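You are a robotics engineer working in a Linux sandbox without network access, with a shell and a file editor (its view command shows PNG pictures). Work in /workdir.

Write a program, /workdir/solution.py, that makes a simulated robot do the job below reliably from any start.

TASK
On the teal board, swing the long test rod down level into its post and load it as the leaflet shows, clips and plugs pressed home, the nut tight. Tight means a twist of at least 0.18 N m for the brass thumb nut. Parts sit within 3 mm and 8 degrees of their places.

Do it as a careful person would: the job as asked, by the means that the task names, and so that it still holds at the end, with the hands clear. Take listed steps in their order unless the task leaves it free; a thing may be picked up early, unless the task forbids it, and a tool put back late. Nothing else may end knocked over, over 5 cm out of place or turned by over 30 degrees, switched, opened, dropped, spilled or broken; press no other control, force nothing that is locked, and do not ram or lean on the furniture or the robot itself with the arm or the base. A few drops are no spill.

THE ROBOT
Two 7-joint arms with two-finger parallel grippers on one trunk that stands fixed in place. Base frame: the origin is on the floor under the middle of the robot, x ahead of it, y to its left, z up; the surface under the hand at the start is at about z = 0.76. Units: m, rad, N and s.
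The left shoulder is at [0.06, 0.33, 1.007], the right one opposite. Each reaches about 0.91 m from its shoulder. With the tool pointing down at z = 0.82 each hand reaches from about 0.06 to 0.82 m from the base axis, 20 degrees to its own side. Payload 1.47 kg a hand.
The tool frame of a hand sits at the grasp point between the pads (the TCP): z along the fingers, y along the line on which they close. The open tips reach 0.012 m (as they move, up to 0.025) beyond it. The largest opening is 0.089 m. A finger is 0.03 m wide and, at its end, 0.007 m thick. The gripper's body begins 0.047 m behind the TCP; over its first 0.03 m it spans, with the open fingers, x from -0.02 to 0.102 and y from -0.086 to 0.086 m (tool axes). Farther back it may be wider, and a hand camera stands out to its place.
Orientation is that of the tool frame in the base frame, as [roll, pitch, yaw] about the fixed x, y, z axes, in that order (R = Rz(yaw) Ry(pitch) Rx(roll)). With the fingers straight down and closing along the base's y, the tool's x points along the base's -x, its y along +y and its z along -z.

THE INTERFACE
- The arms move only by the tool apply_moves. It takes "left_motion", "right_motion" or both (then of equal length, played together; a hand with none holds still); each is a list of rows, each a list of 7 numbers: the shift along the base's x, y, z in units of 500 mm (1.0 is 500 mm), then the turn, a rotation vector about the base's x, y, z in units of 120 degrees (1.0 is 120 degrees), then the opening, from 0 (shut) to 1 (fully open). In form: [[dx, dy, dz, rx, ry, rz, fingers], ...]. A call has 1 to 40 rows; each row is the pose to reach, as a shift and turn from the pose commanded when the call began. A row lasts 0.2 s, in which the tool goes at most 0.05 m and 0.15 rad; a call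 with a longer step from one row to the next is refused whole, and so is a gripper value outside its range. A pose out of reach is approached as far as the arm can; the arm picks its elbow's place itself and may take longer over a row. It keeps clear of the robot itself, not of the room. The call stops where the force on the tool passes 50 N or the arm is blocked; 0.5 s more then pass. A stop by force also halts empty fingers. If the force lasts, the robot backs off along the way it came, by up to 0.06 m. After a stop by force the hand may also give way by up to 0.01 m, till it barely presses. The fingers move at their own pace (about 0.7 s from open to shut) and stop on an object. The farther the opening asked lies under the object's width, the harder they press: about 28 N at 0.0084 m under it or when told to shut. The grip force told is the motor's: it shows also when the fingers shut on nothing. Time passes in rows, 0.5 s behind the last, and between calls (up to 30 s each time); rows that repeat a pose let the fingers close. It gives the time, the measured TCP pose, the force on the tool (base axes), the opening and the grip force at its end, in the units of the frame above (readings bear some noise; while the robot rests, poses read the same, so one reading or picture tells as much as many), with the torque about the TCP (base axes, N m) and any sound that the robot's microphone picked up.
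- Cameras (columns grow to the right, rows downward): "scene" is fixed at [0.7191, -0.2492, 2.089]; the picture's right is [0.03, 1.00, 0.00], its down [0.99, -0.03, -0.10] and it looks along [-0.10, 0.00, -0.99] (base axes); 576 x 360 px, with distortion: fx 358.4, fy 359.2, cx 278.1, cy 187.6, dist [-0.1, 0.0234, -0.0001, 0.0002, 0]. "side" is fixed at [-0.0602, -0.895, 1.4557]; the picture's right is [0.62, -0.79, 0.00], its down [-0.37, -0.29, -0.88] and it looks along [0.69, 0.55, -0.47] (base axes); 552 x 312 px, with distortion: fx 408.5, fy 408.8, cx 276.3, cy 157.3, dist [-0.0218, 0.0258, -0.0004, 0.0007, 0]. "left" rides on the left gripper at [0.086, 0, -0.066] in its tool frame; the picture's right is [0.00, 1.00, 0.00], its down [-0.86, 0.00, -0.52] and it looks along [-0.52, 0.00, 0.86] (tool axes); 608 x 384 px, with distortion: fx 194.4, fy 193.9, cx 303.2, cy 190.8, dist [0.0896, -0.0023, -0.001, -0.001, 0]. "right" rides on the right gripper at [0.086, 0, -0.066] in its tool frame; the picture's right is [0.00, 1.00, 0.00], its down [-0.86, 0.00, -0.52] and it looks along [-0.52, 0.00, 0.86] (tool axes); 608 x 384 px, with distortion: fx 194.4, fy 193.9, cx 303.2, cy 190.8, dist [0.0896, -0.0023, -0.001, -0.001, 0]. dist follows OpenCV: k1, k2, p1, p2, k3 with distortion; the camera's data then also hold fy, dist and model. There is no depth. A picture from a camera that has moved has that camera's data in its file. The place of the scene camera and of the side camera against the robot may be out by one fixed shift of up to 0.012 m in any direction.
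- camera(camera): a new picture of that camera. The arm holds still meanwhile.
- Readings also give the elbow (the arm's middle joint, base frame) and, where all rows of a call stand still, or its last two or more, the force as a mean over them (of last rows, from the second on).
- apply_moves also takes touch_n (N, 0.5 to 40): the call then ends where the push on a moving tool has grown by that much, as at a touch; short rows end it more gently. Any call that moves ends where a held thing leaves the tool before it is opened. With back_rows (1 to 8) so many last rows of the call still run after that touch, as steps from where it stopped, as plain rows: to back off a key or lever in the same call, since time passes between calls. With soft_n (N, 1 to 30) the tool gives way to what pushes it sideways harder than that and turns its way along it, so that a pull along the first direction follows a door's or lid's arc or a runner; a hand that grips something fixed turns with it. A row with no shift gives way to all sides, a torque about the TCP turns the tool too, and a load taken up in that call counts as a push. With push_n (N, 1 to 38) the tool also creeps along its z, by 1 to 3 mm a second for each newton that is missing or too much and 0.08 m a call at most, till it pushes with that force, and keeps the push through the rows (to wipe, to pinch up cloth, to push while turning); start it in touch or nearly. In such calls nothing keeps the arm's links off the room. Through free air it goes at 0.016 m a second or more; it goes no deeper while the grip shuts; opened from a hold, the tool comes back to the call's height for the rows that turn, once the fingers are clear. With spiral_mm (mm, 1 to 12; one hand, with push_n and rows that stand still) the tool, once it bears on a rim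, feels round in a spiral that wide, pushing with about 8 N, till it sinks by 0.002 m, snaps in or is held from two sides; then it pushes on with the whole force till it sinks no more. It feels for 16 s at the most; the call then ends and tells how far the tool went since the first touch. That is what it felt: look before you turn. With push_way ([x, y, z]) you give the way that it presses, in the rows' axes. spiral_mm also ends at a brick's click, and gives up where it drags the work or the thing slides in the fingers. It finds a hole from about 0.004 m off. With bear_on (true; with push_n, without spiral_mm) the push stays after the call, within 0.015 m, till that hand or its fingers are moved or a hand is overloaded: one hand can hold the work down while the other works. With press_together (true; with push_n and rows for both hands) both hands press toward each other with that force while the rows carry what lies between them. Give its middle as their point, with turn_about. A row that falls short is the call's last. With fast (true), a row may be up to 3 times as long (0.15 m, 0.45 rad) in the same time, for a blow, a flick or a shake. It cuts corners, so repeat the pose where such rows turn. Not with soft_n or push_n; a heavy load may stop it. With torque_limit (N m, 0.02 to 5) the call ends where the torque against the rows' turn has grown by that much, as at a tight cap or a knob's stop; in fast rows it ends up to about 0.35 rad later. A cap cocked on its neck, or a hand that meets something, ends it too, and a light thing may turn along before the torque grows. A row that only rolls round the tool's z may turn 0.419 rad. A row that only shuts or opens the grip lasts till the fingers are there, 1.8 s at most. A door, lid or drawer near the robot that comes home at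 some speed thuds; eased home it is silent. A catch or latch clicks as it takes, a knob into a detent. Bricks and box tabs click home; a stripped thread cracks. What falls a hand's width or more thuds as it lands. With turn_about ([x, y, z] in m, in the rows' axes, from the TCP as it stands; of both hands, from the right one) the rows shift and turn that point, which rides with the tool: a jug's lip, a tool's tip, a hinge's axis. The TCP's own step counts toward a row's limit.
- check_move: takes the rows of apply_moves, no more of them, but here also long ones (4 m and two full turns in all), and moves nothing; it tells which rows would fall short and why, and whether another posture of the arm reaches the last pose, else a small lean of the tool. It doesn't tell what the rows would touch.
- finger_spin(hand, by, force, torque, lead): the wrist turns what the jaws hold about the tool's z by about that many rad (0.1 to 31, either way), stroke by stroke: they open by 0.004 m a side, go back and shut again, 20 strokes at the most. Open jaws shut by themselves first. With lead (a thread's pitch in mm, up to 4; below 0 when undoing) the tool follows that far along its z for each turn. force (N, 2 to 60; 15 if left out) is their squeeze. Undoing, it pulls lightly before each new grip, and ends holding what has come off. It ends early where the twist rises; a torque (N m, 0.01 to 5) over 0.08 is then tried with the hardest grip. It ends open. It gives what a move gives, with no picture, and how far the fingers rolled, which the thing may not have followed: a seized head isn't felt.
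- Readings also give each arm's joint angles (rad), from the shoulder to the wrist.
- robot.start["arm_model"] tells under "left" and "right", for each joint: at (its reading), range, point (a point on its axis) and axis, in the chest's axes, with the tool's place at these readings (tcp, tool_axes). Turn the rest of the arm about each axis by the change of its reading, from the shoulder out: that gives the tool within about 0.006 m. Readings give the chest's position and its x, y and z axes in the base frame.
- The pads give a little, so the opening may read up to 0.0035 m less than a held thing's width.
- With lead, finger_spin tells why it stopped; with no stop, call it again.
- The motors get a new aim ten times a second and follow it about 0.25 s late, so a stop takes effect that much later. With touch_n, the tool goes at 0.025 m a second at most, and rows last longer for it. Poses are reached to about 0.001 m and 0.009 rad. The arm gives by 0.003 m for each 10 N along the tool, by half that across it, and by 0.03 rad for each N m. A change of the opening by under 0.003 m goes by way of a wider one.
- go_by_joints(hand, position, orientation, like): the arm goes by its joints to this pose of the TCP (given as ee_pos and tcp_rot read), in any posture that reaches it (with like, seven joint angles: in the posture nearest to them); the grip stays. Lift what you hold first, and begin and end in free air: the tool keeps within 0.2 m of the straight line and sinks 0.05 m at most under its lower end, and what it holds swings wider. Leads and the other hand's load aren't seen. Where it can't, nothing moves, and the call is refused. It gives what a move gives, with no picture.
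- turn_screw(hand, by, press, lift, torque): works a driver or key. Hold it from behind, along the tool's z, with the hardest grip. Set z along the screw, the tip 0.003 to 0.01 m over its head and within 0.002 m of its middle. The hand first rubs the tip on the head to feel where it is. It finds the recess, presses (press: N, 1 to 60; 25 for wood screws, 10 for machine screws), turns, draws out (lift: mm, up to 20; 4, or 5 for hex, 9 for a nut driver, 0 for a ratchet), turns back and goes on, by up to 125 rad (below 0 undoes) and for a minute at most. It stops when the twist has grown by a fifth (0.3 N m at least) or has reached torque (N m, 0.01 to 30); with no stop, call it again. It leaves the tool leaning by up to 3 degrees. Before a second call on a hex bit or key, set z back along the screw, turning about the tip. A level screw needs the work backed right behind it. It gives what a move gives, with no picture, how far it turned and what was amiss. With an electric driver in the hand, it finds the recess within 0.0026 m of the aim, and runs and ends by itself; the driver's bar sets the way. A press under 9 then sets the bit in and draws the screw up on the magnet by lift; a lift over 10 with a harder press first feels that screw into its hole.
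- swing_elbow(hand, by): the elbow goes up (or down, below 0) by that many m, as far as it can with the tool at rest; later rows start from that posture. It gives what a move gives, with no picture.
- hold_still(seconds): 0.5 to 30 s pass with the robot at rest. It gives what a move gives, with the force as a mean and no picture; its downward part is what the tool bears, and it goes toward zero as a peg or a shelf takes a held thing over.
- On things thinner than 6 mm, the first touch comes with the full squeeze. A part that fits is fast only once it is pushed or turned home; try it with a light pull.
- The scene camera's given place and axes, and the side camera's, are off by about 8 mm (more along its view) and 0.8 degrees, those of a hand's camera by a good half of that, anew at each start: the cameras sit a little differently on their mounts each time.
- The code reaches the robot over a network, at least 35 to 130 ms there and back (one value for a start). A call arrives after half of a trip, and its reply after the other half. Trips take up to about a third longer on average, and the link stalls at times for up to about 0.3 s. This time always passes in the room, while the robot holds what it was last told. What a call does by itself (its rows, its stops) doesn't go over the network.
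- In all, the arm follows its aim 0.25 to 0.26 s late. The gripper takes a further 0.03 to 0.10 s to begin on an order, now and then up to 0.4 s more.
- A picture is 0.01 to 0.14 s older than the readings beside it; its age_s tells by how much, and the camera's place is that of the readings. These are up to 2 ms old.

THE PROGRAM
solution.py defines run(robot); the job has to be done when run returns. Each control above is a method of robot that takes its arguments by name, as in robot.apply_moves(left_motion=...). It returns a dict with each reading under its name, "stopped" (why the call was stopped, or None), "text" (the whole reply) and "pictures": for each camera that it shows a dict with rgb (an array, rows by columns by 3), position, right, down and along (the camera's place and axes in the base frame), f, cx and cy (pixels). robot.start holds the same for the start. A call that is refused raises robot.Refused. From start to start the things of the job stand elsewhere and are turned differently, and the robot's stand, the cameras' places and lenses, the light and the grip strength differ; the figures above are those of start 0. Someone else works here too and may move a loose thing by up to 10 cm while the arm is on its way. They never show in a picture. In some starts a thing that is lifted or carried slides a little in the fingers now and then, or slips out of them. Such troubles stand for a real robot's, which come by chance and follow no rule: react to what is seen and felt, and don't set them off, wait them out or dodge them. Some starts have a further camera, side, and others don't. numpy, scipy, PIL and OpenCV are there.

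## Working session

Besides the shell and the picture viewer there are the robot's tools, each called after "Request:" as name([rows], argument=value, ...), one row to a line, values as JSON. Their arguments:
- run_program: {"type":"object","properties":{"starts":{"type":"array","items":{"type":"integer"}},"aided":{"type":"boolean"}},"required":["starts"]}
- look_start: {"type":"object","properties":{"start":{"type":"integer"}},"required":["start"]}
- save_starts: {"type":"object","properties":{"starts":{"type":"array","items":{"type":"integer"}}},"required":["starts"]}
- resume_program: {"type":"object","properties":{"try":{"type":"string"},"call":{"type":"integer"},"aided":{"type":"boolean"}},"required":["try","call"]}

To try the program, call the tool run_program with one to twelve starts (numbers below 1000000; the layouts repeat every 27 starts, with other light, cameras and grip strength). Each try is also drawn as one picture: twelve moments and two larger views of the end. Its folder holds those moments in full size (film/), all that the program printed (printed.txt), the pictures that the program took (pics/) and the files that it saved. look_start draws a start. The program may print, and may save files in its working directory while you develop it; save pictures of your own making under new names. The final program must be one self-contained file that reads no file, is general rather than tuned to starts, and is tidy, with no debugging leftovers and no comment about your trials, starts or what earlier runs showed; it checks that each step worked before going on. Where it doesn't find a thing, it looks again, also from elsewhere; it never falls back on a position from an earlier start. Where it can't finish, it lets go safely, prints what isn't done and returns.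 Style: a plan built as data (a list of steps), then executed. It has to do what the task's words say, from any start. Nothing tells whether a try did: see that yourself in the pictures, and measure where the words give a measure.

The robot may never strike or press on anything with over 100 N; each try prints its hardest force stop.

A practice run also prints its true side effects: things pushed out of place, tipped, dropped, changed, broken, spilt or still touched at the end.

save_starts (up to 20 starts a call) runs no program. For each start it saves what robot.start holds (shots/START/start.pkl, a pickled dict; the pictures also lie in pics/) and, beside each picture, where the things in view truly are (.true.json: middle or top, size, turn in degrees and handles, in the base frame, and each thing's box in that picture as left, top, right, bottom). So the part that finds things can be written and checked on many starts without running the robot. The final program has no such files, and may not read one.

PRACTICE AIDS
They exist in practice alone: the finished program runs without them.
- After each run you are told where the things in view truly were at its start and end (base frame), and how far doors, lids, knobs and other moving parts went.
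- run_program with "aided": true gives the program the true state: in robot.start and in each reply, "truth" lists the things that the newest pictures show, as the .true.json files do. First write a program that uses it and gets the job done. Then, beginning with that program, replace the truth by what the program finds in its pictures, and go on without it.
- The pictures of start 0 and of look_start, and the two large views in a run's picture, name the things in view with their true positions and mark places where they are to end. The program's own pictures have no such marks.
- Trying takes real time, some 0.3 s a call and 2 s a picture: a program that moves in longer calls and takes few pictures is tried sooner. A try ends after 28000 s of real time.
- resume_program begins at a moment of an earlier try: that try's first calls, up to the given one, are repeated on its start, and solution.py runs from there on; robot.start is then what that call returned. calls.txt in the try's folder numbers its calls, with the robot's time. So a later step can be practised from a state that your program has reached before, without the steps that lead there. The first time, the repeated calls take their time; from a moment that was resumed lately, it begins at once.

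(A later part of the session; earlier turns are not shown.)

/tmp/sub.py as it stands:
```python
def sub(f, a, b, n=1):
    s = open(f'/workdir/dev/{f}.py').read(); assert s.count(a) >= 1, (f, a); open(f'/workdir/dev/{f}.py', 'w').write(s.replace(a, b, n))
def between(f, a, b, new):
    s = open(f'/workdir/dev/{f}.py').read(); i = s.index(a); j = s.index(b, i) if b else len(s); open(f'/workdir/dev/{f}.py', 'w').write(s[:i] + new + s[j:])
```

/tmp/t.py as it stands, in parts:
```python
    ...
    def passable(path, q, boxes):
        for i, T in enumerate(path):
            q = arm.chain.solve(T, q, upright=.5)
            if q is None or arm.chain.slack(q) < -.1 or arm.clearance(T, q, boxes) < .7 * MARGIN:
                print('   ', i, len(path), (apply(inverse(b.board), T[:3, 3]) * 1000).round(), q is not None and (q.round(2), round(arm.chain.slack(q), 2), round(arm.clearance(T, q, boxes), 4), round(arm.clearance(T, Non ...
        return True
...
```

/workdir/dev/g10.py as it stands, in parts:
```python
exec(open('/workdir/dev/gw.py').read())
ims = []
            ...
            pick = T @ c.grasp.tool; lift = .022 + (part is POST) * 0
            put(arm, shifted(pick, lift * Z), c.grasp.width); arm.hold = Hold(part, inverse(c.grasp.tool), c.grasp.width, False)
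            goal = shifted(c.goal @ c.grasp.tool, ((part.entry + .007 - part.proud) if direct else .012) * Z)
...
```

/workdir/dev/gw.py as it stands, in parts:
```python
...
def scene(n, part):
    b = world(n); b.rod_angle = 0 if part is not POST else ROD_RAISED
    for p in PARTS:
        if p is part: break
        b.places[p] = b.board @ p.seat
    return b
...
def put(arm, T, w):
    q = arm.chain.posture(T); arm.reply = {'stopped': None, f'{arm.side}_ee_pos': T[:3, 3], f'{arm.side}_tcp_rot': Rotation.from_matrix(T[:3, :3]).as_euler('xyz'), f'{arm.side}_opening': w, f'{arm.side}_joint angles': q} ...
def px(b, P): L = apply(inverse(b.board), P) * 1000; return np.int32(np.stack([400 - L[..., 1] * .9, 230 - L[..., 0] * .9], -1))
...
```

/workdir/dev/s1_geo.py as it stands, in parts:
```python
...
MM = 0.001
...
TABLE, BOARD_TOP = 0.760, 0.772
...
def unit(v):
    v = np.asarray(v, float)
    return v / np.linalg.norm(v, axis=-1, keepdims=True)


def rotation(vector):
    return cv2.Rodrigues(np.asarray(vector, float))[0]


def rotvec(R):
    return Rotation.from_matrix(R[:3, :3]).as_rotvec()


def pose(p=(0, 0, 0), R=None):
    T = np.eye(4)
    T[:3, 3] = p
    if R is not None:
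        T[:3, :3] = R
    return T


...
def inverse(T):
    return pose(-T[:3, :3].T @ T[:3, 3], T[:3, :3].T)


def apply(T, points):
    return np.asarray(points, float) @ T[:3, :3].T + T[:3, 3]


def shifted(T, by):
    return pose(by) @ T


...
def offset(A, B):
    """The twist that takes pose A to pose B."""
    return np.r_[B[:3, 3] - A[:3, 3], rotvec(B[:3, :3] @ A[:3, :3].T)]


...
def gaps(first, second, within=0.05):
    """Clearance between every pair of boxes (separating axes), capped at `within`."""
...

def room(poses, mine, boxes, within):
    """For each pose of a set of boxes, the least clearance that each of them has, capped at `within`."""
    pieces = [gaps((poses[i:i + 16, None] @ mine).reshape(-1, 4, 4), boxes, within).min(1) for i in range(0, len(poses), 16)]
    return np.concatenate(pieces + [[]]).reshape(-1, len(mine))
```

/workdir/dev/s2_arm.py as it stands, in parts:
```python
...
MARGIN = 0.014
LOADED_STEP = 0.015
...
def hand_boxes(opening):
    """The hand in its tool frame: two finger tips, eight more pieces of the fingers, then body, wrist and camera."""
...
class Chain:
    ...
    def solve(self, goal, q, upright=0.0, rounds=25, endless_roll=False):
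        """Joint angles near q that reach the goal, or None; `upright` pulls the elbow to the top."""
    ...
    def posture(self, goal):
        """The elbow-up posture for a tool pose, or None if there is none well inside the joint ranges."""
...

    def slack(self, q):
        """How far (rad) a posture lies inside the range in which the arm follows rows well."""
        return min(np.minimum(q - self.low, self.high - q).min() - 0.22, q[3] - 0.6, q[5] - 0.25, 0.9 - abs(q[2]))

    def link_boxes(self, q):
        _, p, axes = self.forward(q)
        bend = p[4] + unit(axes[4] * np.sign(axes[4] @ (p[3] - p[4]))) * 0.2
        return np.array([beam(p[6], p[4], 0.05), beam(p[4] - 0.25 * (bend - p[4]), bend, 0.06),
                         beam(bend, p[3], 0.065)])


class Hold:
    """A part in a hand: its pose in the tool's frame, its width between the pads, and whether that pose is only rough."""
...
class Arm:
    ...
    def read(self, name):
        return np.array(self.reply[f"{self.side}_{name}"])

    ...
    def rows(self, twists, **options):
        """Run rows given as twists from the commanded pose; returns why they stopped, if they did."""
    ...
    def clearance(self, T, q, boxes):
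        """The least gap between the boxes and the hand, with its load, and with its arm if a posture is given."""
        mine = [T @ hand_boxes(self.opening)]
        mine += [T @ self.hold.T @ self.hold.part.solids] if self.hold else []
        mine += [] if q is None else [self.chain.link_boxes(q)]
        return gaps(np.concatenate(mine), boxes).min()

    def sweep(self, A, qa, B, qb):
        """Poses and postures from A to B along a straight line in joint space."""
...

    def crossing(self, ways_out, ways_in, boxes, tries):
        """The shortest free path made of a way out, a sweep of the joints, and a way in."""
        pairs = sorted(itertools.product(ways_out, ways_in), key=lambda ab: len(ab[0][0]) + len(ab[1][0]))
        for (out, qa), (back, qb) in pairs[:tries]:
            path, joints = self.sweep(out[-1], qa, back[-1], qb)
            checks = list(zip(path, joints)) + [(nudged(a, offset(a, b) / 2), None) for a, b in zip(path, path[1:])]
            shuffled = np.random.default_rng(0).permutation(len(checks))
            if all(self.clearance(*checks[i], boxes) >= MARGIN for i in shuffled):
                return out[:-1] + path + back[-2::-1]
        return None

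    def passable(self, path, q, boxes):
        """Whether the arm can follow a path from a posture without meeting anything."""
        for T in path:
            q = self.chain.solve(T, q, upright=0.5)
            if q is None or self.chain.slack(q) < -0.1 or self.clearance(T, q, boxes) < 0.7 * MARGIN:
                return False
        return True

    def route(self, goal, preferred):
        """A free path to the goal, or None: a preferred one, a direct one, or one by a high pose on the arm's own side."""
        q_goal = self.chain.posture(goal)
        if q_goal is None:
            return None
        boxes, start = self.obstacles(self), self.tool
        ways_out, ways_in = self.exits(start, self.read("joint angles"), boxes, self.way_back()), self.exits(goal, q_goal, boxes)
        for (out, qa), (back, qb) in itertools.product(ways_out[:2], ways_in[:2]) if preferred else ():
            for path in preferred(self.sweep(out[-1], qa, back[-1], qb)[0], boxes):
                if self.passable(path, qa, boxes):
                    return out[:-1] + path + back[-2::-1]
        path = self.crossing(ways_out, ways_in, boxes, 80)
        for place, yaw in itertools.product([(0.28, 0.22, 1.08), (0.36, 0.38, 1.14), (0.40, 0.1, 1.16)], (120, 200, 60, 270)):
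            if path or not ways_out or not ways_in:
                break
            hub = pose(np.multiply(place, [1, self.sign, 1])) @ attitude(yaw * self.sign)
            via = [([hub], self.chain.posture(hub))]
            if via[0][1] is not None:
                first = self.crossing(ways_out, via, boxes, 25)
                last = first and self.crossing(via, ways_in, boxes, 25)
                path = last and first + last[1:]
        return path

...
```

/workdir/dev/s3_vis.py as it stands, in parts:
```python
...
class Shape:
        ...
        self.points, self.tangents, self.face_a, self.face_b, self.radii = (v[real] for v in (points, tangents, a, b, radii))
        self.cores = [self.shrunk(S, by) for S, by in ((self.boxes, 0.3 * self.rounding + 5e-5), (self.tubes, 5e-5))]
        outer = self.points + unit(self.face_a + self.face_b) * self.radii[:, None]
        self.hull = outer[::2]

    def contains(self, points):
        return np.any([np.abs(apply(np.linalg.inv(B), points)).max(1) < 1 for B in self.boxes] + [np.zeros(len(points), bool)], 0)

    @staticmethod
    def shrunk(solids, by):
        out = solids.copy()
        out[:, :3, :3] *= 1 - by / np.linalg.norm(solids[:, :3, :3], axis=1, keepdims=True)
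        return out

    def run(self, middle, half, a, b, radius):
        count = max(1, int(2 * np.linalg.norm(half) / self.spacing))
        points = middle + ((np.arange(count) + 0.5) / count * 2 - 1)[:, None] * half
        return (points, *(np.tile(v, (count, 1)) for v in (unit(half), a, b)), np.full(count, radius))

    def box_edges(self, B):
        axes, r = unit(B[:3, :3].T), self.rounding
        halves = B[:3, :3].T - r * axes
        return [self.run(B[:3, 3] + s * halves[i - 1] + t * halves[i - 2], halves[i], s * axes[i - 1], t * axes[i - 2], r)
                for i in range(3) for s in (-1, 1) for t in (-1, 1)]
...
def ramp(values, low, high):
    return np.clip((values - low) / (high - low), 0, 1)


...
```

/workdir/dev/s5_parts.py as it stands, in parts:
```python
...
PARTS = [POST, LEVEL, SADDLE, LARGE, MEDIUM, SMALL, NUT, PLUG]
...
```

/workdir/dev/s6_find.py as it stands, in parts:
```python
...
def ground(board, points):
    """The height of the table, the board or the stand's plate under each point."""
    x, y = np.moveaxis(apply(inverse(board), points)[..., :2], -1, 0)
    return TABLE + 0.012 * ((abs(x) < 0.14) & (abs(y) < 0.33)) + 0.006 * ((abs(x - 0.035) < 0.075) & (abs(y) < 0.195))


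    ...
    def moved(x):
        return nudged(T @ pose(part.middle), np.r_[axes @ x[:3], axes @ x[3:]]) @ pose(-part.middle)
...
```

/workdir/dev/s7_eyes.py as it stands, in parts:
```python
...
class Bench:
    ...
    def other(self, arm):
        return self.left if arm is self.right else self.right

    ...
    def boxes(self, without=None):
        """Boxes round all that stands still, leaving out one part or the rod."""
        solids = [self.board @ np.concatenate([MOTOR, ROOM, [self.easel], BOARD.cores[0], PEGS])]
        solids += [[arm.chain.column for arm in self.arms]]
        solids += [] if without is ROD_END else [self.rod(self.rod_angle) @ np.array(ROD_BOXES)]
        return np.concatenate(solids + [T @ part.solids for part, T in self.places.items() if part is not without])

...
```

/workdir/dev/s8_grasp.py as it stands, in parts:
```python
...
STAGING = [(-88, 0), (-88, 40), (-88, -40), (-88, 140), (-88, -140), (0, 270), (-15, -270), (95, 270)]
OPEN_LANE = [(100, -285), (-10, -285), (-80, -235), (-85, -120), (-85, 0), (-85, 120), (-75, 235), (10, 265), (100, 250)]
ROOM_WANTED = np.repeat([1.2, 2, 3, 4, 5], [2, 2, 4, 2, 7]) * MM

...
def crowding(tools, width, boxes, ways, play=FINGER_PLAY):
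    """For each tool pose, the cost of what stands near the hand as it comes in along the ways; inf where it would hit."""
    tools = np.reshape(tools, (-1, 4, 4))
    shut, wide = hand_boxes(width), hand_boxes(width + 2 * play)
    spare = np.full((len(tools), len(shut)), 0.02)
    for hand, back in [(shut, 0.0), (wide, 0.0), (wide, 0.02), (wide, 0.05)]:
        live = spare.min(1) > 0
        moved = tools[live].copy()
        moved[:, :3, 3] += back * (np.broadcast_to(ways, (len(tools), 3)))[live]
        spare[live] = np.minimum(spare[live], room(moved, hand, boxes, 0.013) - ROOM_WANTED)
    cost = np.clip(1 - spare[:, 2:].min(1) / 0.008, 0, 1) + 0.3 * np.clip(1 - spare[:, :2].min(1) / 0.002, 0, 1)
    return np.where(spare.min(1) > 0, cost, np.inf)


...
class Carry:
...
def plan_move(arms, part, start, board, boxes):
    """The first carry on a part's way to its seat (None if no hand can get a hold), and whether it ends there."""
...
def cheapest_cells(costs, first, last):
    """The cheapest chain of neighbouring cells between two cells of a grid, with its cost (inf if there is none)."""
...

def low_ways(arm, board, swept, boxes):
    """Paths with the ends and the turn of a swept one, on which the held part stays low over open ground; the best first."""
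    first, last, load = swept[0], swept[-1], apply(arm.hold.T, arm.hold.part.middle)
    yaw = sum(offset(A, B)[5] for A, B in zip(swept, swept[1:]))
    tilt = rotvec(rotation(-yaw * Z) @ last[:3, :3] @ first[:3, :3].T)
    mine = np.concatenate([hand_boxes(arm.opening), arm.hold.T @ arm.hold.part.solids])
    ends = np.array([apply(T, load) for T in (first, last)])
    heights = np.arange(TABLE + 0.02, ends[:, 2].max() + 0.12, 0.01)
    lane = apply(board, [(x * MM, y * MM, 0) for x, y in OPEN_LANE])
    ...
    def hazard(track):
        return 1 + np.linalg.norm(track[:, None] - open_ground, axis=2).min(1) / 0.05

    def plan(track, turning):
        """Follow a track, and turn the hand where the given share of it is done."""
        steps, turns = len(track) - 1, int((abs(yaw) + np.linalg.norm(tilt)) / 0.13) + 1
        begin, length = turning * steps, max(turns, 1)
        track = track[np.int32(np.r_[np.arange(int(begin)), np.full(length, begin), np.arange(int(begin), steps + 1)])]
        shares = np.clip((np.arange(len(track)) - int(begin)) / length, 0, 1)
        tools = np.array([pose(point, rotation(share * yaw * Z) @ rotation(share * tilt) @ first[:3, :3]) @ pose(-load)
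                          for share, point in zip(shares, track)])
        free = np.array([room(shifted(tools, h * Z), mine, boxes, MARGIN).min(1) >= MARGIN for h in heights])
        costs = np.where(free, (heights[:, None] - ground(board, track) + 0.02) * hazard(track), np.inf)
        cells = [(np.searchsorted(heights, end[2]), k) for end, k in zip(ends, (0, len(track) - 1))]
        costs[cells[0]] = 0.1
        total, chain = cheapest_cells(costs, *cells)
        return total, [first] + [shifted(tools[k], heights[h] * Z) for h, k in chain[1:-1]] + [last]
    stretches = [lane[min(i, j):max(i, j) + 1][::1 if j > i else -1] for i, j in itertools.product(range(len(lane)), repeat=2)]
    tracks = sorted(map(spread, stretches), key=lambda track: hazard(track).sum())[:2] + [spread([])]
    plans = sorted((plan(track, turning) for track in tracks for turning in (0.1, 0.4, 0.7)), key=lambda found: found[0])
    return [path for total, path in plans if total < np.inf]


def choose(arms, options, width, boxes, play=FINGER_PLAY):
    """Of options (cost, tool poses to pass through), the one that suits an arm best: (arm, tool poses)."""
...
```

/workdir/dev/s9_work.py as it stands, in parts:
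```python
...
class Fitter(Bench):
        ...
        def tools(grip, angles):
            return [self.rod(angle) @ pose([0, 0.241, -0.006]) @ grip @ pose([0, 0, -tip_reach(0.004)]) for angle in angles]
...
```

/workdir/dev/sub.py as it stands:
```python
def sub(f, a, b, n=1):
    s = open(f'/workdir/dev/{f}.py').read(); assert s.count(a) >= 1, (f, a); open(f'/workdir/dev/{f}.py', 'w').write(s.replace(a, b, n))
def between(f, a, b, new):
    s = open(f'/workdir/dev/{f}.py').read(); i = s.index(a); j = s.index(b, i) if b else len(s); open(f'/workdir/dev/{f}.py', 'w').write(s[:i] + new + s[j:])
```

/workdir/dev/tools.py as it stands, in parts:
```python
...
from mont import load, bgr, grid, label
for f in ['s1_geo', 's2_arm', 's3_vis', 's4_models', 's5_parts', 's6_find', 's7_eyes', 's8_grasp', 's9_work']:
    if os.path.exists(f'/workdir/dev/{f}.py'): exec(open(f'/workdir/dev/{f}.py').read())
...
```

```bash
cd /workdir; cat > /tmp/e3.py <<'E'
exec(open('/workdir/dev/sub.py').read())
sub('s8_grasp', '''        free = np.array([room(shifted(tools, h * Z), mine, boxes, MARGIN).min(1) >= MARGIN for h in heights])
''', '''        postures = arm.chain.track(shifted(tools, ends[:, 2].mean() * Z), posture)
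        if postures is None:
            return np.inf, None
        forearms = shifted(np.array([arm.chain.link_boxes(q)[:2] for q in postures]), -ends[:, 2].mean() * Z)
        solids = np.concatenate([tools[:, None] @ mine, forearms], 1)
        free = np.array([room(shifted(solids, h * Z), boxes, MARGIN).min(1) >= MARGIN for h in heights])
''')
sub('s8_grasp', 'def low_ways(arm, board, swept, boxes):', 'def low_ways(arm, board, swept, posture, boxes):')
sub('s8_grasp', "hazard(track).sum())[:2]", "hazard(track).sum())[:3]")
sub('s8_grasp', 'room(moved, hand, boxes, 0.013)', 'room(moved[:, None] @ hand, boxes, 0.013)')
between('s1_geo', 'def room(', None, '''def room(groups, boxes, within):
    """The least clearance of every box in equal groups of boxes, capped at `within`."""
    flat = groups.reshape(-1, 4, 4)
    pieces = [gaps(flat[i:i + 400], boxes, within).min(1) for i in range(0, len(flat), 400)]
    return np.concatenate(pieces + [[]]).reshape(groups.shape[:2])
''')
between('s2_arm', '    def passable(', '    def route(', '''    def passable(self, path, q, boxes):
        """Whether the arm can follow a path from a posture without meeting anything."""
        postures = self.chain.track(path, q)
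        return postures is not None and all(self.clearance(T, q, boxes) > 0.7 * MARGIN for T, q in zip(path, postures))

''')
sub('s2_arm', '''    def slack(self, q):''', '''    def track(self, path, q):
        """The postures that the arm goes through along a path, or None if it comes near the end of its range."""
        postures = []
        for T in path:
            q = self.solve(T, q, upright=0.5)
            if q is None or self.slack(q) < -0.1:
                return None
            postures.append(q)
        return postures

    def slack(self, q):''')
sub('s2_arm', 'preferred(self.sweep(out[-1], qa, back[-1], qb)[0], boxes)', 'preferred(self.sweep(out[-1], qa, back[-1], qb)[0], qa, boxes)')
E
python3 /tmp/e3.py; (python3 dev/g10.py 54 55 56 57 58 59 60 61 62 63 64 65 > /tmp/a.txt 2>&1 &  python3 dev/g10.py 66 67 68 69 70 71 72 73 75 77 78 79 > /tmp/b.txt 2>&1; wait); cat /tmp/a.txt /tmp/b.txt | tr '|' '\n' | awk '{k=$1" "$2; c[k]++; split($4,h,"/"); s[k]+=substr(h[1],2); t[k]+=$5} END {for (k in c) if (k !~ /^[0-9]/) printf "%s count %d meanh %.0f t %.1f\n", k, c[k], s[k]/c[k], t[k]/c[k]}' | sort; grep -h -E "SWEEP|NOWAY|Error" /tmp/a.txt /tmp/b.txt | cut -c1-330
```

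```text
File "/workdir/dev/g10.py", count 1 meanh 7 t 0.0
File "<string>", count 5 meanh 24 t 0.0
Traceback (most count 1 meanh 0 t 0.0
TypeError: unsupported count 1 meanh 0 t 0.0
bub 1 count 24 meanh 80 t 1.5
lar 1 count 20 meanh 95 t 1.1
med 1 count 20 meanh 89 t 1.3
pow 1 count 27 meanh 40 t 1.2
pow SWEEP0 count 2 meanh 111 t 3.0
res 1 count 17 meanh 92 t 1.9
res SWEEP0 count 4 meanh 210 t 6.3
sma 1 count 19 meanh 92 t 1.3
sma SWEEP0 count 1 meanh 124 t 1.2
t0 = count 1 meanh 0 t 0.0
thu 1 count 19 meanh 84 t 1.7
thu SWEEP16 count 1 meanh 124 t 9.0
wei 1 count 28 meanh 91 t 1.3
wei 4 count 1 meanh 91 t 1.4
~~~~~~~~~^^^^^^^^^^^^^^^^^^^^^^^^^^^^^^^^^^^^^^^^^^^^^^^^^  count 1 meanh 0 t 0.0
0 | res SWEEP0 n85 h193/285 8.2s | bub 1 n71 h97/138 2.8s | wei 1 n33 h109/158 0.9s | lar 1 n46 h84/178 1.1s | med 1 n42 h92/178 1.0s | sma 1 n33 h109/178 1.0s | thu 1 n55 h73/178 1.7s | pow 1 n44 h42/58 1.2s
3 | res 1 n75 h95/138 2.2s | bub 1 n41 h79/138 1.2s | wei 1 n49 h88/158 1.9s | lar 1 n56 h77/178 1.7s | med 1 n50 h78/178 2.3s | sma SWEEP0 n27 h124/193 1.2s | thu 1 n87 h76/178 2.7s none
5 | res 1 n75 h95/138 2.4s | bub 1 n69 h107/138 1.8s | wei 1 n26 h118/158 1.0s | lar 1 n45 h97/178 1.4s | med 1 n63 h80/178 1.7s | sma 1 n41 h96/178 1.4s | thu 1 n58 h133/178 1.7s | pow SWEEP0 n92 h171/291 4.1s | pow 1 n52 h37/58 1.5s
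10 | res SWEEP0 n85 h193/285 7.7s | bub 1 n90 h97/158 1.7s | wei 1 n43 h99/158 1.3s | lar 1 n52 h86/178 1.2s | med 1 n50 h84/178 1.6s | sma 1 n49 h88/178 1.3s | thu 1 n32 h108/178 1.1s | pow 1 n49 h49/68 1.3s
13 | res 1 n75 h95/138 2.2s | bub 1 n67 h100/138 2.1s | wei 1 n33 h110/158 1.1s | lar 1 n45 h88/178 1.0s | med 1 n45 h85/178 1.4s | sma 1 n37 h106/178 1.1s | thu 1 n51 h84/178 1.4s | pow SWEEP0 n52 h51/79 1.9s
14 | res SWEEP0 n104 h226/321 4.2s | bub 1 n33 h82/138 0.9s | wei 1 n28 h114/158 1.2s | lar 1 n33 h110/178 1.0s | med 1 n48 h86/178 1.4s | sma 1 n42 h89/178 1.3s | thu SWEEP16 n62 h124/174 9.0s | pow 1 n52 h38/50 1.6s | pow 1 n45 h37/58 1.3s
18 | res SWEEP0 n104 h226/321 5.3s | bub 1 n55 h114/138 2.0s | wei 1 n42 h95/158 1.7s | lar 1 n42 h99/178 1.6s | sma 1 n46 h92/178 1.5s | thu 1 n43 h96/178 1.8s | pow 1 n43 h33/44 1.3s | pow 1 n45 h37/58 1.3s
TypeError: unsupported operand type(s) for -: 'NoneType' and 'float'
```

```bash
cd /workdir; tail -12 /tmp/a.txt /tmp/b.txt | grep -A12 Traceback | cut -c1-160; sed -n '/^def cheapest_cells/,/^def choose/p' dev/s8_grasp.py; python3 dev/g10.py 54 55 59 72 >/dev/null
```

```text
def cheapest_cells(costs, first, last):
    """The cheapest chain of neighbouring cells between two cells of a grid, with its cost (inf if there is none)."""
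    total = np.full(costs.shape, np.inf)
    total[last] = 0
    for _ in range(2 * sum(costs.shape)):
        total = np.minimum(total, costs + ndimage.minimum_filter(total, footprint=ndimage.generate_binary_structure(2, 1)))
    chain = [first]
    while 0 < total[chain[-1]] < np.inf:
        near = np.clip(np.add(chain[-1], [(1, 0), (-1, 0), (0, 1), (0, -1)]), 0, np.subtract(costs.shape, 1))
        chain.append(min(map(tuple, near), key=total.__getitem__))
    return total[first], chain


def low_ways(arm, board, swept, posture, boxes):
    """Paths with the ends and the turn of a swept one, on which the held part stays low over open ground; the best first."""
    first, last, load = swept[0], swept[-1], apply(arm.hold.T, arm.hold.part.middle)
    yaw = sum(offset(A, B)[5] for A, B in zip(swept, swept[1:]))
    tilt = rotvec(rotation(-yaw * Z) @ last[:3, :3] @ first[:3, :3].T)
    mine = np.concatenate([hand_boxes(arm.opening), arm.hold.T @ arm.hold.part.solids])
    ends = np.array([apply(T, load) for T in (first, last)])
    heights = np.arange(TABLE + 0.02, ends[:, 2].max() + 0.12, 0.01)
    lane = apply(board, [(x * MM, y * MM, 0) for x, y in OPEN_LANE])
    open_ground = np.concatenate([np.linspace(a, b, 8) for a, b in zip(lane, lane[1:])])

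    def spread(stretch):
        corners = np.array([ends[0], *stretch, ends[1]]) * [1, 1, 0]
        run = np.r_[0, np.cumsum(np.linalg.norm(np.diff(corners, axis=0), axis=1) + 1e-6)]
        return np.column_stack([np.interp(np.linspace(0, run[-1], int(run[-1] / LOADED_STEP) + 2), run, c) for c in corners.T])

    def hazard(track):
        return 1 + np.linalg.norm(track[:, None] - open_ground, axis=2).min(1) / 0.05

    def plan(track, turning):
        """Follow a track, and turn the hand where the given share of it is done."""
        steps, turns = len(track) - 1, int((abs(yaw) + np.linalg.norm(tilt)) / 0.13) + 1
        begin, length = turning * steps, max(turns, 1)
        track = track[np.int32(np.r_[np.arange(int(begin)), np.full(length, begin), np.arange(int(begin), steps + 1)])]
        shares = np.clip((np.arange(len(track)) - int(begin)) / length, 0, 1)
        tools = np.array([pose(point, rotation(share * yaw * Z) @ rotation(share * tilt) @ first[:3, :3]) @ pose(-load)
                          for share, point in zip(shares, track)])
        postures = arm.chain.track(shifted(tools, ends[:, 2].mean() * Z), posture)
        if postures is None:
            return np.inf, None
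        forearms = shifted(np.array([arm.chain.link_boxes(q)[:2] for q in postures]), -ends[:, 2].mean() * Z)
        solids = np.concatenate([tools[:, None] @ mine, forearms], 1)
        free = np.array([room(shifted(solids, h * Z), boxes, MARGIN).min(1) >= MARGIN for h in heights])
        costs = np.where(free, (heights[:, None] - ground(board, track) + 0.02) * hazard(track), np.inf)
        cells = [(np.searchsorted(heights, end[2]), k) for end, k in zip(ends, (0, len(track) - 1))]
        costs[cells[0]] = 0.1
        total, chain = cheapest_cells(costs, *cells)
        return total, [first] + [shifted(tools[k], heights[h] * Z) for h, k in chain[1:-1]] + [last]
    stretches = [lane[min(i, j):max(i, j) + 1][::1 if j > i else -1] for i, j in itertools.product(range(len(lane)), repeat=2)]
    tracks = sorted(map(spread, stretches), key=lambda track: hazard(track).sum())[:3] + [spread([])]
    plans = sorted((plan(track, turning) for track in tracks for turning in (0.1, 0.4, 0.7)), key=lambda found: found[0])
    return [path for total, path in plans if total < np.inf]


def choose(arms, options, width, boxes, play=FINGER_PLAY):tail: option used in invalid context -- 1
```

View /workdir/view/a.png

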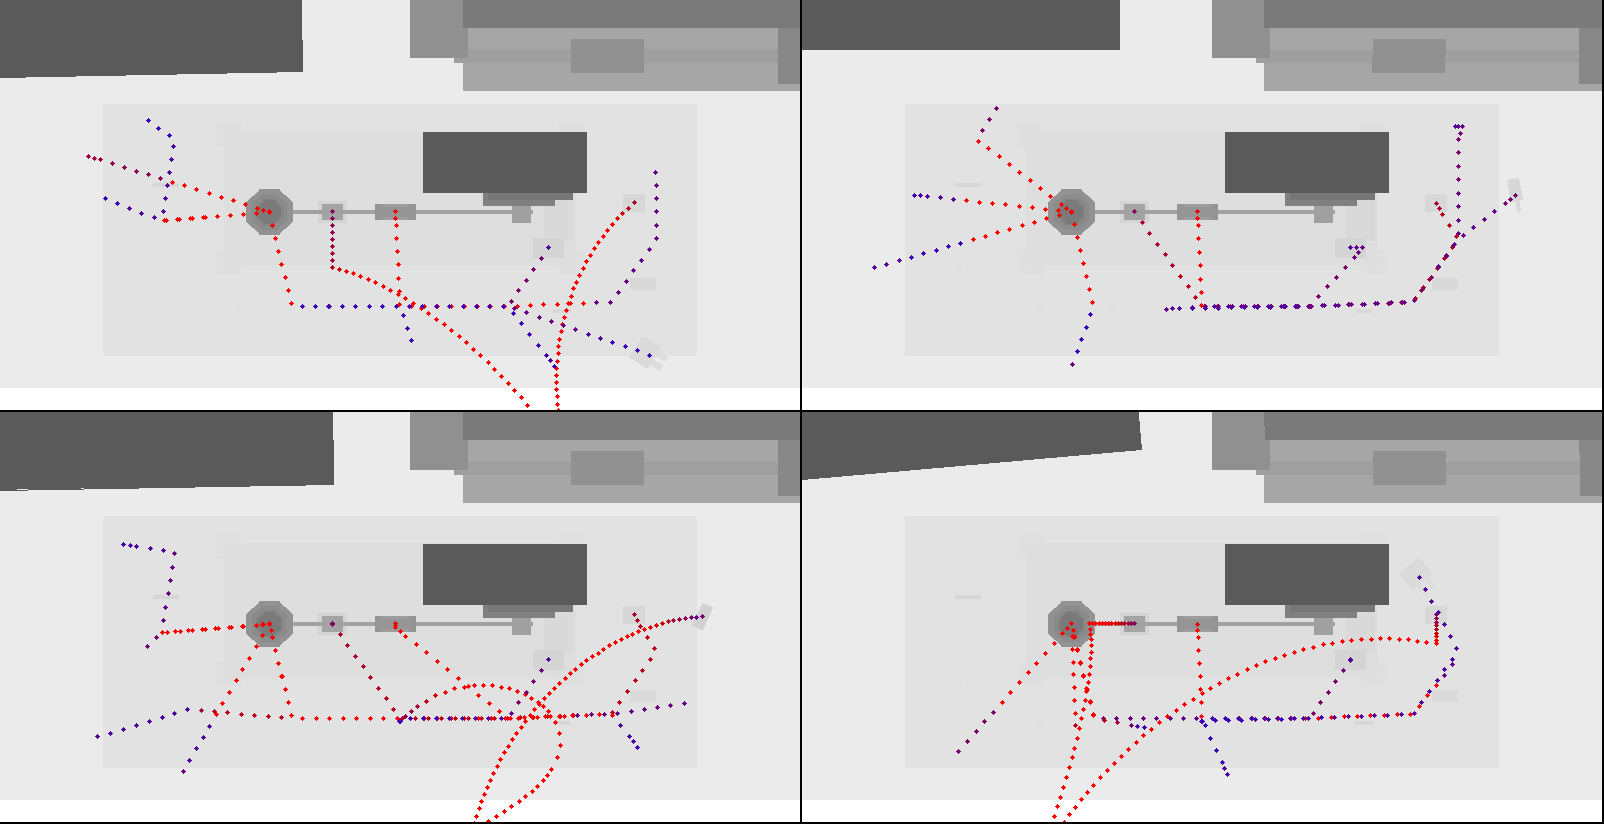

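```bash
cd /workdir; cat > /tmp/e3.py <<'E'
exec(open('/workdir/dev/sub.py').read())
between('s8_grasp', 'def low_ways(', 'def choose(arms,', '''def low_ways(arm, board, swept, posture, boxes):
    """Paths with the ends and the turn of a swept one, on which the held part stays low over open ground; the best first."""
    first, last, load = swept[0], swept[-1], apply(arm.hold.T, arm.hold.part.middle)
    yaw = sum(offset(A, B)[5] for A, B in zip(swept, swept[1:]))
    tilt = rotvec(rotation(-yaw * Z) @ last[:3, :3] @ first[:3, :3].T) + 1e-9
    mine = np.concatenate([hand_boxes(arm.opening), arm.hold.T @ arm.hold.part.solids])
    ends = np.array([apply(T, load) for T in (first, last)])
    heights, level = np.arange(TABLE + 0.02, ends[:, 2].max() + 0.1, 0.012), ends[:, 2].mean()
    lane = apply(board, [(x * MM, y * MM, 0) for x, y in OPEN_LANE])[:, :2]
    open_ground = np.concatenate([np.linspace(a, b, 8) for a, b in zip(lane, lane[1:])])

    def track(stretch, midway=(0, 0)):
        """Rows of (x, y, yaw, tilt) by way of a stretch of points; the hand turns at the first and the last of them."""
        whole = (yaw, np.linalg.norm(tilt))
        corners = np.array([(*ends[0, :2], 0, 0), (*stretch[0], 0, 0), *[(*point, *midway) for point in stretch],
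                            (*stretch[-1], *whole), (*ends[1, :2], *whole)])
        run = np.r_[0, np.cumsum(np.linalg.norm(np.diff(corners, axis=0) / [LOADED_STEP, LOADED_STEP, 0.13, 0.13], axis=1) + 1e-6)]
        return np.column_stack([np.interp(np.linspace(0, run[-1], int(run[-1]) + 2), run, column) for column in corners.T])

    def hazard(rows):
        return np.maximum(1, np.linalg.norm(rows[:, None, :2] - open_ground, axis=2).min(1) / 0.04)

    def plan(rows):
        """The least risky heights along a track: (risk, path)."""
        tools = np.array([pose([x, y, level], rotation(a * Z) @ rotation(b * unit(tilt)) @ first[:3, :3]) @ pose(-load) for x, y, a, b in rows])
        postures = arm.chain.track(tools, posture)
        if postures is None:
            return np.inf, None
        solids = np.concatenate([tools[:, None] @ mine, [arm.chain.link_boxes(q)[:2] for q in postures]], 1)
        wanted = np.r_[np.full(len(mine), MARGIN), 0.01, 0.01]
        free = np.array([(room(shifted(solids, (h - level) * Z), boxes, MARGIN) >= wanted).all(1) for h in heights])
        costs = np.where(free, (heights[:, None] - ground(board, rows[:, :3] * [1, 1, 0]) + 0.02) * hazard(rows), np.inf)
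        cells = [(np.searchsorted(heights, end[2]), k) for end, k in zip(ends, (0, len(rows) - 1))]
        costs[cells[0]] = 0.1
        risk, chain = cheapest_cells(costs, *cells)
        return risk, [first] + [shifted(tools[k], (heights[h] - level) * Z) for h, k in chain[1:-1]] + [last]
    stretches = [lane[min(i, j):max(i, j) + 1][::1 if j > i else -1] for i, j in itertools.product(range(len(lane)), repeat=2)]
    stretches = sorted(stretches + [ends[:1, :2], ends[None, :, :2].mean(1)], key=lambda stretch: hazard(track(stretch)).sum())
    midways = [(0, 0), (yaw, np.linalg.norm(tilt))] + [(yaw / 2 + extra, 0) for extra in (-1.6, -0.8, 0.8, 1.6)]
    for some in (stretches[:2], stretches[2:5]):
        plans = sorted((plan(track(stretch, midway)) for stretch in some for midway in midways), key=lambda found: found[0])
        yield from (path for risk, path in plans if risk < np.inf)


''')
sub('s2_arm', '''        for (out, qa), (back, qb) in itertools.product(ways_out[:2], ways_in[:2]) if preferred else ():
''', '''        for (out, qa), (back, qb) in self.pairs(ways_out[:3], ways_in)[:5] if preferred else ():
''')
between('s2_arm', '    def crossing(', '            path, joints = self.sweep(', '''    @staticmethod
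    def pairs(ways_out, ways_in):
        return sorted(itertools.product(ways_out, ways_in), key=lambda ab: len(ab[0][0]) + len(ab[1][0]))

    def crossing(self, ways_out, ways_in, boxes, tries):
        """The shortest free path made of a way out, a sweep of the joints, and a way in."""
        for (out, qa), (back, qb) in self.pairs(ways_out, ways_in)[:tries]:
''')
sub('s2_arm', 'boxes) > 0.7 * MARGIN for T, q', 'boxes) > 0.6 * MARGIN for T, q')
sub('s8_grasp', '(-80, -235), (-85, -120), (-85, 0), (-85, 120), (-75, 235), (10, 265)', '(-75, -235), (-75, -120), (-75, 0), (-75, 120), (-65, 225), (10, 255)')
s = open('/workdir/dev/g10.py').read().replace("put(arm, shifted(pick, lift * Z), c.grasp.width);", "put(arm, shifted(pick, lift * Z), c.grasp.width) or put(arm, pick, c.grasp.width);"); open('/workdir/dev/g10.py', 'w').write(s)
E
python3 /tmp/e3.py; cat > dev/g10.sh <<'E'
cd /workdir; (python3 dev/g10.py 54 55 56 57 58 59 60 61 62 63 64 65 > /tmp/a.txt 2>&1 &  python3 dev/g10.py 66 67 68 69 70 71 72 73 75 77 78 79 > /tmp/b.txt 2>&1; wait); cat /tmp/a.txt /tmp/b.txt | tr '|' '\n' | awk '{k=$1; c[k]++; split($4,h,"/"); s[k]+=substr(h[1],2); t[k]+=$5; n[k]+=substr($3,2)} END {for (k in c) if (k !~ /^[0-9]/) printf "%s count %d rows %.0f meanh %.0f t %.1f\n", k, c[k], n[k]/c[k], s[k]/c[k], t[k]/c[k]}' | sort; cat /tmp/a.txt /tmp/b.txt | awk -F'|' '{for (i=2;i<=NF;i++) if ($i ~ /SWEEP|NOWAY/) print $1, $i}'; grep -h -A20 Traceback /tmp/a.txt /tmp/b.txt | cut -c1-150
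E
bash dev/g10.sh
```

```text
bub count 27 rows 56 meanh 87 t 2.3
lar count 23 rows 39 meanh 92 t 1.3
med count 23 rows 40 meanh 88 t 1.4
pow count 31 rows 49 meanh 46 t 1.6
res count 24 rows 73 meanh 113 t 5.3
sma count 23 rows 42 meanh 90 t 1.4
thu count 23 rows 55 meanh 94 t 1.9
wei count 32 rows 40 meanh 87 t 1.7
0   res SWEEP0 n85 h193/285 15.6s 
3   sma SWEEP0 n27 h124/193 1.8s 
10   res SWEEP0 n85 h193/285 21.9s 
13   pow SWEEP0 n52 h51/79 3.1s
14   res SWEEP0 n104 h226/321 11.3s 
18   res SWEEP0 n104 h226/321 13.8s 
21   wei SWEEP0 n88 h225/328 9.5s 
23   bub SWEEP0 n99 h204/296 4.6s 
24   res SWEEP0 n86 h202/290 28.8s 
25   bub SWEEP76 n92 h195/293 18.7s 
```

```bash
cd /workdir; cat > dev/g11.py <<'E'
exec(open('/workdir/dev/gw.py').read())
for a in sys.argv[1:]:
    n, k = map(int, a.split(':')); part = PARTS[k]; b = scene(n, part); T = b.places[part]
    c, direct = plan_move(b.arms, part, T, b.board, b.boxes(part)); b.places.pop(part); arm = c.arm; put(b.other(arm), b.other(arm).home, .08)
    pick = T @ c.grasp.tool; put(arm, shifted(pick, .022 * Z), c.grasp.width); arm.hold = Hold(part, inverse(c.grasp.tool), c.grasp.width, False)
    goal = shifted(c.goal @ c.grasp.tool, (part.entry + .007 - part.proud if direct else .012) * Z); print('==', n % 27, part.name, arm.side, c.grasp.kind, arm.read('joint angles').round(2), arm.chain.posture(goal).round(2))
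    import collections; why = collections.Counter(); tr = arm.chain.track
    def track(path, q):
        r = tr(path, q)
        if r is None:
            for i, T in enumerate(path):
                q = arm.chain.solve(T, q, upright=.5)
                if q is None or arm.chain.slack(q) < -.1:
                    why['unsolved' if q is None else 'q%s' % np.argmin(np.r_[np.minimum(q - arm.chain.low, arm.chain.high - q) - .22, q[3] - .6, q[5] - .25, .9 - abs(q[2])])] += 1; break
        else: why['ok'] += 1
        return r
    arm.chain.track = track
    path = arm.route(goal, functools.partial(low_ways, arm, b.board)); print(dict(why))
    P = np.array([np.r_[apply(inverse(b.board) @ S @ arm.hold.T, part.middle) * 1000 - [0, 0, 772], np.degrees(np.arctan2(S[1, 0], S[0, 0]))] for S in path]).round().astype(int)
    print(' '.join('%d,%d,%d@%d' % tuple(p) for p in P[::4]))
E
python3 dev/g11.py 55:0 55:1 54:0 75:2 77:1 79:1 57:5
```

```text
== 1 rest post right (0, -30, 0, 14) [-0.13  0.18 -0.01  2.16  0.64  0.98  1.02] [ 0.85  0.88 -0.01  1.01 -0.33  1.65 -0.69]
{'ok': 13}
30,-260,64@-90 1,-253,80@-90 -57,-239,80@-90 -75,-235,80@-69 -75,-235,80@-39 -75,-235,80@-9 -75,-235,116@-2 -75,-235,140@13 -75,-235,140@43 -75,-235,116@58 -75,-235,80@66 -75,-224,80@90 -75,-164,80@90 -75,-104,80@90 -75,-44,80@90 -62,10,80@90 -27,38,92@90 20,75,85@90
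== 1 bubble level right (0, -15, 0, 5) [ 0.07  0.31 -0.02  2.17 -0.17  0.41 -2.71] [ 0.67  0.45  0.01  1.6  -0.22  1.26 -0.8 ]
{'ok': 10, 'q6': 3}
115,-282,36@166 86,-285,56@166 27,-285,56@166 -16,-281,44@166 -62,-245,44@166 -75,-192,44@166 -75,-133,44@166 -75,-120,44@144 -75,-120,44@114 -69,-112,44@90 -51,-89,68@90 -33,-65,92@90 -33,-65,140@90 -33,-65,188@90 2,-18,188@90 20,5,164@90 20,5,115@90
== 0 rest post right (0, -15, 9, 5) [-0.05  0.26  0.    1.99  0.33  0.93  1.32] [ 0.74  0.84 -0.01  1.03 -0.19  1.44 -0.8 ]
{'ok': 150}
30,-260,64@-90 6,-236,111@-74 -50,-200,165@-42 -113,-179,208@-12 -178,-174,239@17 -239,-184,259@46 -219,-161,273@65 -125,-74,245@74 -58,27,154@84 -26,75,83@90 5,75,73@90
== 21 weight saddle left (180, 45, 0, 0) [ 0.35  1.08  0.1   0.98  0.8   1.04 -1.74] [ 0.59  0.39  0.06  2.15  1.45  0.59 -2.2 ]
{'ok': 75, 'unsolved': 29, 'q8': 45, 'q7': 1}
135,-22,57@-99 139,1,79@-99 68,28,191@-93 -52,100,285@-84 -178,203,316@-72 -251,255,291@-66 -219,137,267@-81 -172,49,227@-88 -118,2,150@-90 -88,0,55@-90Traceback (most recent call last):
  File "/workdir/dev/g11.py", line 6, in <module>
    goal = shifted(c.goal @ c.grasp.tool, (part.entry + .007 - part.proud if direct else .012) * Z); print('==', n % 27, part.name, arm.side, c.grasp.kind, arm.read('joint angles').round(2), arm.chain.posture(goal).round(2))
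                                                                                                                                                            ~~~~~~~~~~~~~~~~~~~~~~~~~~~~~~^^^
TypeError: unsupported operand type(s) for *: 'NoneType' and 'float'
```

```bash
cd /workdir; cat > /tmp/e3.py <<'E'
exec(open('/workdir/dev/sub.py').read())
between('s8_grasp', 'def cheapest_cells(', 'def choose(arms,', '''def costs_to(source, costs):
    """For each cell of a grid, the cost of the cheapest chain of neighbouring cells to the source cell."""
    total = np.full(costs.shape, np.inf)
    total[source] = 0
    for _ in range(2 * sum(costs.shape)):
        total = np.minimum(total, costs + ndimage.minimum_filter(total, footprint=ndimage.generate_binary_structure(3, 1)))
    return total


def downhill(total, cell):
    """The cells from one of them to the source of costs_to."""
    chain = [cell]
    while total[chain[-1]] > 0:
        near = np.clip(chain[-1] + np.int32([X, Y, Z, -X, -Y, -Z]), 0, np.subtract(total.shape, 1))
        chain.append(min(map(tuple, near), key=total.__getitem__))
    return chain


def fall_risk(board, points):
    """How bad it would be if a part fell from each point: worse from high up, by the table's edge and in cramped places."""
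    x, y, _ = np.moveaxis(apply(inverse(board), points), -1, 0)
    cramped = ramp(x, -0.03, 0.03) * ramp(np.abs(y + 0.04), 0.23, 0.18) + ramp(x, 0.11, 0.16)
    return (np.abs(points[..., 2] - ground(board, points)) + 0.02) * (1 + 4 * ramp(x, -0.09, -0.16) + 2 * cramped)


def low_ways(arm, board, swept, postures, boxes):
    """Paths with the ends and the turn of a swept one, on which the held part stays low over open ground; the best first.

    The hand keeps its first attitude up to a place with room to turn, and its last one from there on.
    """
    first, last, load = swept[0], swept[-1], apply(arm.hold.T, arm.hold.part.middle)
    yaw = sum(offset(A, B)[5] for A, B in zip(swept, swept[1:]))
    tilt = rotvec(rotation(-yaw * Z) @ last[:3, :3] @ first[:3, :3].T)
    turning = np.array([pose(R=rotation(share * yaw * Z) @ rotation(share * tilt) @ first[:3, :3]) @ pose(-load)
                        for share in np.linspace(0, 1, int((abs(yaw) + np.linalg.norm(tilt)) / 0.12) + 2)])
    mine = np.concatenate([hand_boxes(arm.opening), arm.hold.T @ arm.hold.part.solids])
    ends = np.array([apply(T, load) for T in (first, last)])
    span = np.abs(ends[1] - ends[0])
    size = np.where(span > 0.01, span / np.maximum(np.round(span / LOADED_STEP), 1), LOADED_STEP)
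    low, high = np.minimum(ends.min(0) - 0.07, [board[0, 3] - 0.12, 1, 0]), ends.max(0) + [0.03, 0.07, 0.1]
    low[2] = TABLE + 0.02
    axes = [a + d * np.arange(np.ceil((lo - a) / d), (hi - a) / d) for a, d, lo, hi in zip(ends[0], size, low, high)]
    grid = np.stack(np.meshgrid(*axes, indexing="ij"), -1)
    risk, fields = fall_risk(board, grid), []
    for T, q, end in zip((first, last), postures, ends):
        solids = np.tile(np.concatenate([T @ mine, arm.chain.link_boxes(q)[:2]]), (risk.size, 1, 1, 1))
        solids[..., :3, 3] += grid.reshape(-1, 1, 3) - end
        free = room(solids, boxes, MARGIN).min(1).reshape(risk.shape) > 0.9 * MARGIN
        fields.append(costs_to(tuple(np.argmin(np.abs(axis - c)) for axis, c in zip(axes, end)), np.where(free, risk, np.inf)))
    total = fields[0] + fields[1] + len(turning) * risk
    for _ in range(1500):
        cell = np.unravel_index(np.argmin(total), total.shape)
        if total[cell] == np.inf:
            return
        total[cell], turned = np.inf, shifted(turning, grid[cell])
        if all(room(turned[::stride, None] @ mine, boxes, MARGIN).min() > 0.9 * MARGIN for stride in (5, 1)):
            there, onward = ([shifted(T, grid[c]) for c in downhill(field, cell)[1:-1]] for field, T in zip(fields, turning[[0, -1]]))
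            yield [first, *there[::-1], *turned, *onward, last]
            total[np.linalg.norm(grid - grid[cell], axis=-1) < 0.06] = np.inf


''')
sub('s2_arm', '''self.pairs(ways_out[:3], ways_in)[:5] if preferred else ():
            for path in preferred(self.sweep(out[-1], qa, back[-1], qb)[0], qa, boxes):''', '''self.pairs(ways_out[:2], ways_in[:2])[::3] if preferred else ():
            for path in itertools.islice(preferred(self.sweep(out[-1], qa, back[-1], qb)[0], (qa, qb), boxes), 12):''')
between('s8_grasp', 'OPEN_LANE = ', 'ROOM_WANTED =', '')
s = open('/workdir/dev/g11.py').read().replace("put(arm, shifted(pick, .022 * Z), c.grasp.width);", "put(arm, shifted(pick, .022 * Z), c.grasp.width) or put(arm, pick, c.grasp.width);").replace("arm.chain.posture(goal).round(2))", "arm.chain.posture(goal))"); open('/workdir/dev/g11.py', 'w').write(s)
E
python3 /tmp/e3.py; bash dev/g10.sh
```

```text
bub count 27 rows 70 meanh 64 t 1.2
lar count 23 rows 45 meanh 80 t 1.0
med count 23 rows 51 meanh 76 t 1.1
pow count 31 rows 55 meanh 41 t 0.9
res count 24 rows 90 meanh 116 t 4.0
sma count 23 rows 51 meanh 75 t 1.3
thu count 23 rows 67 meanh 79 t 1.8
wei count 32 rows 51 meanh 80 t 1.0
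1   res SWEEP24 n78 h179/292 8.0s 
3   res SWEEP22 n78 h174/292 7.8s 
6   res SWEEP20 n78 h179/292 6.4s 
11   res SWEEP20 n81 h193/293 6.4s 
12   res SWEEP20 n78 h179/292 7.1s 
13   res SWEEP20 n75 h180/288 7.5s 
15   res SWEEP24 n72 h170/288 9.0s 
17   res SWEEP18 n81 h193/293 6.2s 
19   res SWEEP24 n75 h180/288 8.9s 
23   bub SWEEP24 n99 h204/296 3.9s 
24   thu SWEEP24 n99 h238/328 4.4s none
```

```bash
cd /workdir; python3 dev/g10.py 54 55 59 72 >/dev/null
```

```text
(no output)
```

View /workdir/view/a.png

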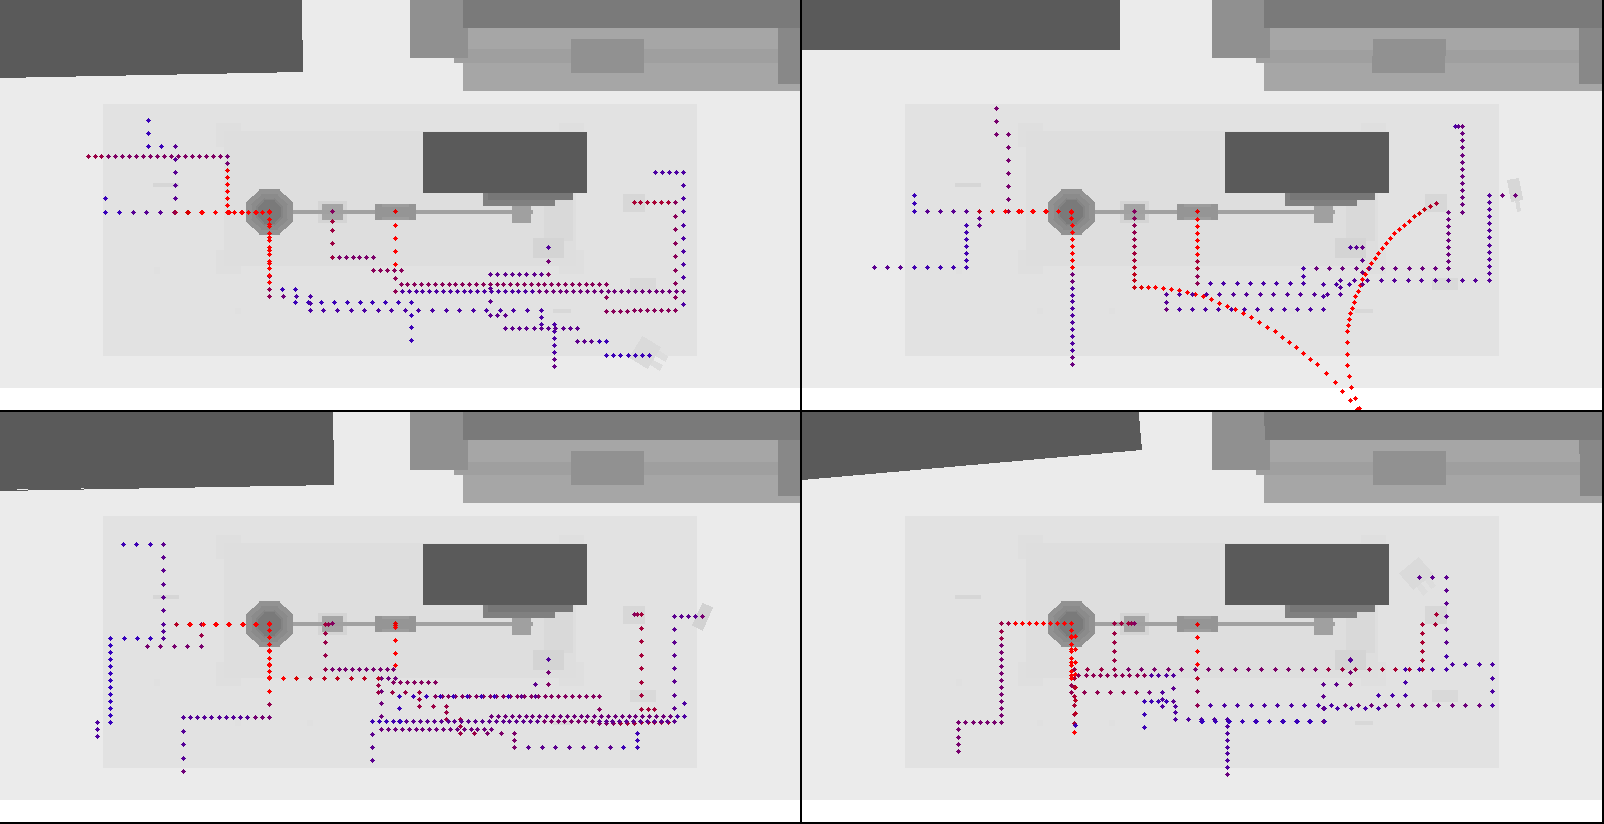

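```bash
cd /workdir; python3 dev/g11.py 55:0 65:0 77:1 78:6 2>&1 | cut -c1-400
```

```text
== 1 rest post right (0, -30, 0, 14) [-0.13  0.18 -0.01  2.16  0.64  0.98  1.02] [ 0.85  0.88 -0.01  1.01 -0.33  1.65 -0.69]
{'ok': 22, 'unsolved': 2}
30,-260,64@-90 14,-236,108@-73 -26,-196,158@-41 -74,-171,200@-12 -126,-161,234@15 -175,-167,260@41 -190,-165,280@62 -113,-81,255@73 -68,25,163@84 -49,75,89@90 -18,75,80@90 12,75,71@90
== 11 rest post right (0, -30, 0, 14) [-0.23  0.35  0.    1.92  0.58  1.08  1.01] [ 0.74  0.87 -0.02  1.03 -0.37  1.6  -0.78]
{'ok': 20}
30,-260,64@-90 12,-229,112@-73 -35,-176,168@-41 -94,-139,212@-13 -157,-120,245@14 -218,-119,267@41 -235,-118,280@62 -137,-51,255@72 -62,35,159@84 -26,75,83@90 5,75,73@90
== 23 bubble level right (270, 45, -5, 3.5) [-0.01  0.4   0.23  2.14  2.07  0.25 -2.45] [ 0.92  0.28 -0.05  2.05 -1.21  0.6   1.85]
{'q6': 13, 'q4': 3, 'unsolved': 2, 'q8': 6}
127,-271,14@35 127,-271,46@35 127,-271,78@35 127,-271,110@35 102,-208,182@44 -9,-140,248@60 -130,-175,269@66 -215,-289,284@60 -119,-276,269@36 -38,-217,251@22 6,-115,213@13 -8,5,143@0 14,5,120@0
== 24 thumb nut right (0, 75, 9, 3.5) [ 0.53  1.01 -0.08  1.04 -0.46  0.95  0.89] [ 0.96  0.55 -0.04  1.76 -1.61  1.09  2.26]
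{'unsolved': 24}
149,17,23@-6 149,32,52@-6 149,46,80@-6 56,-7,220@10 -88,-69,303@28 -247,-126,310@49 -282,-158,285@47 -197,-156,283@26 -112,-120,278@15 -38,-48,260@12 10,55,222@9 20,145,168@-15
```

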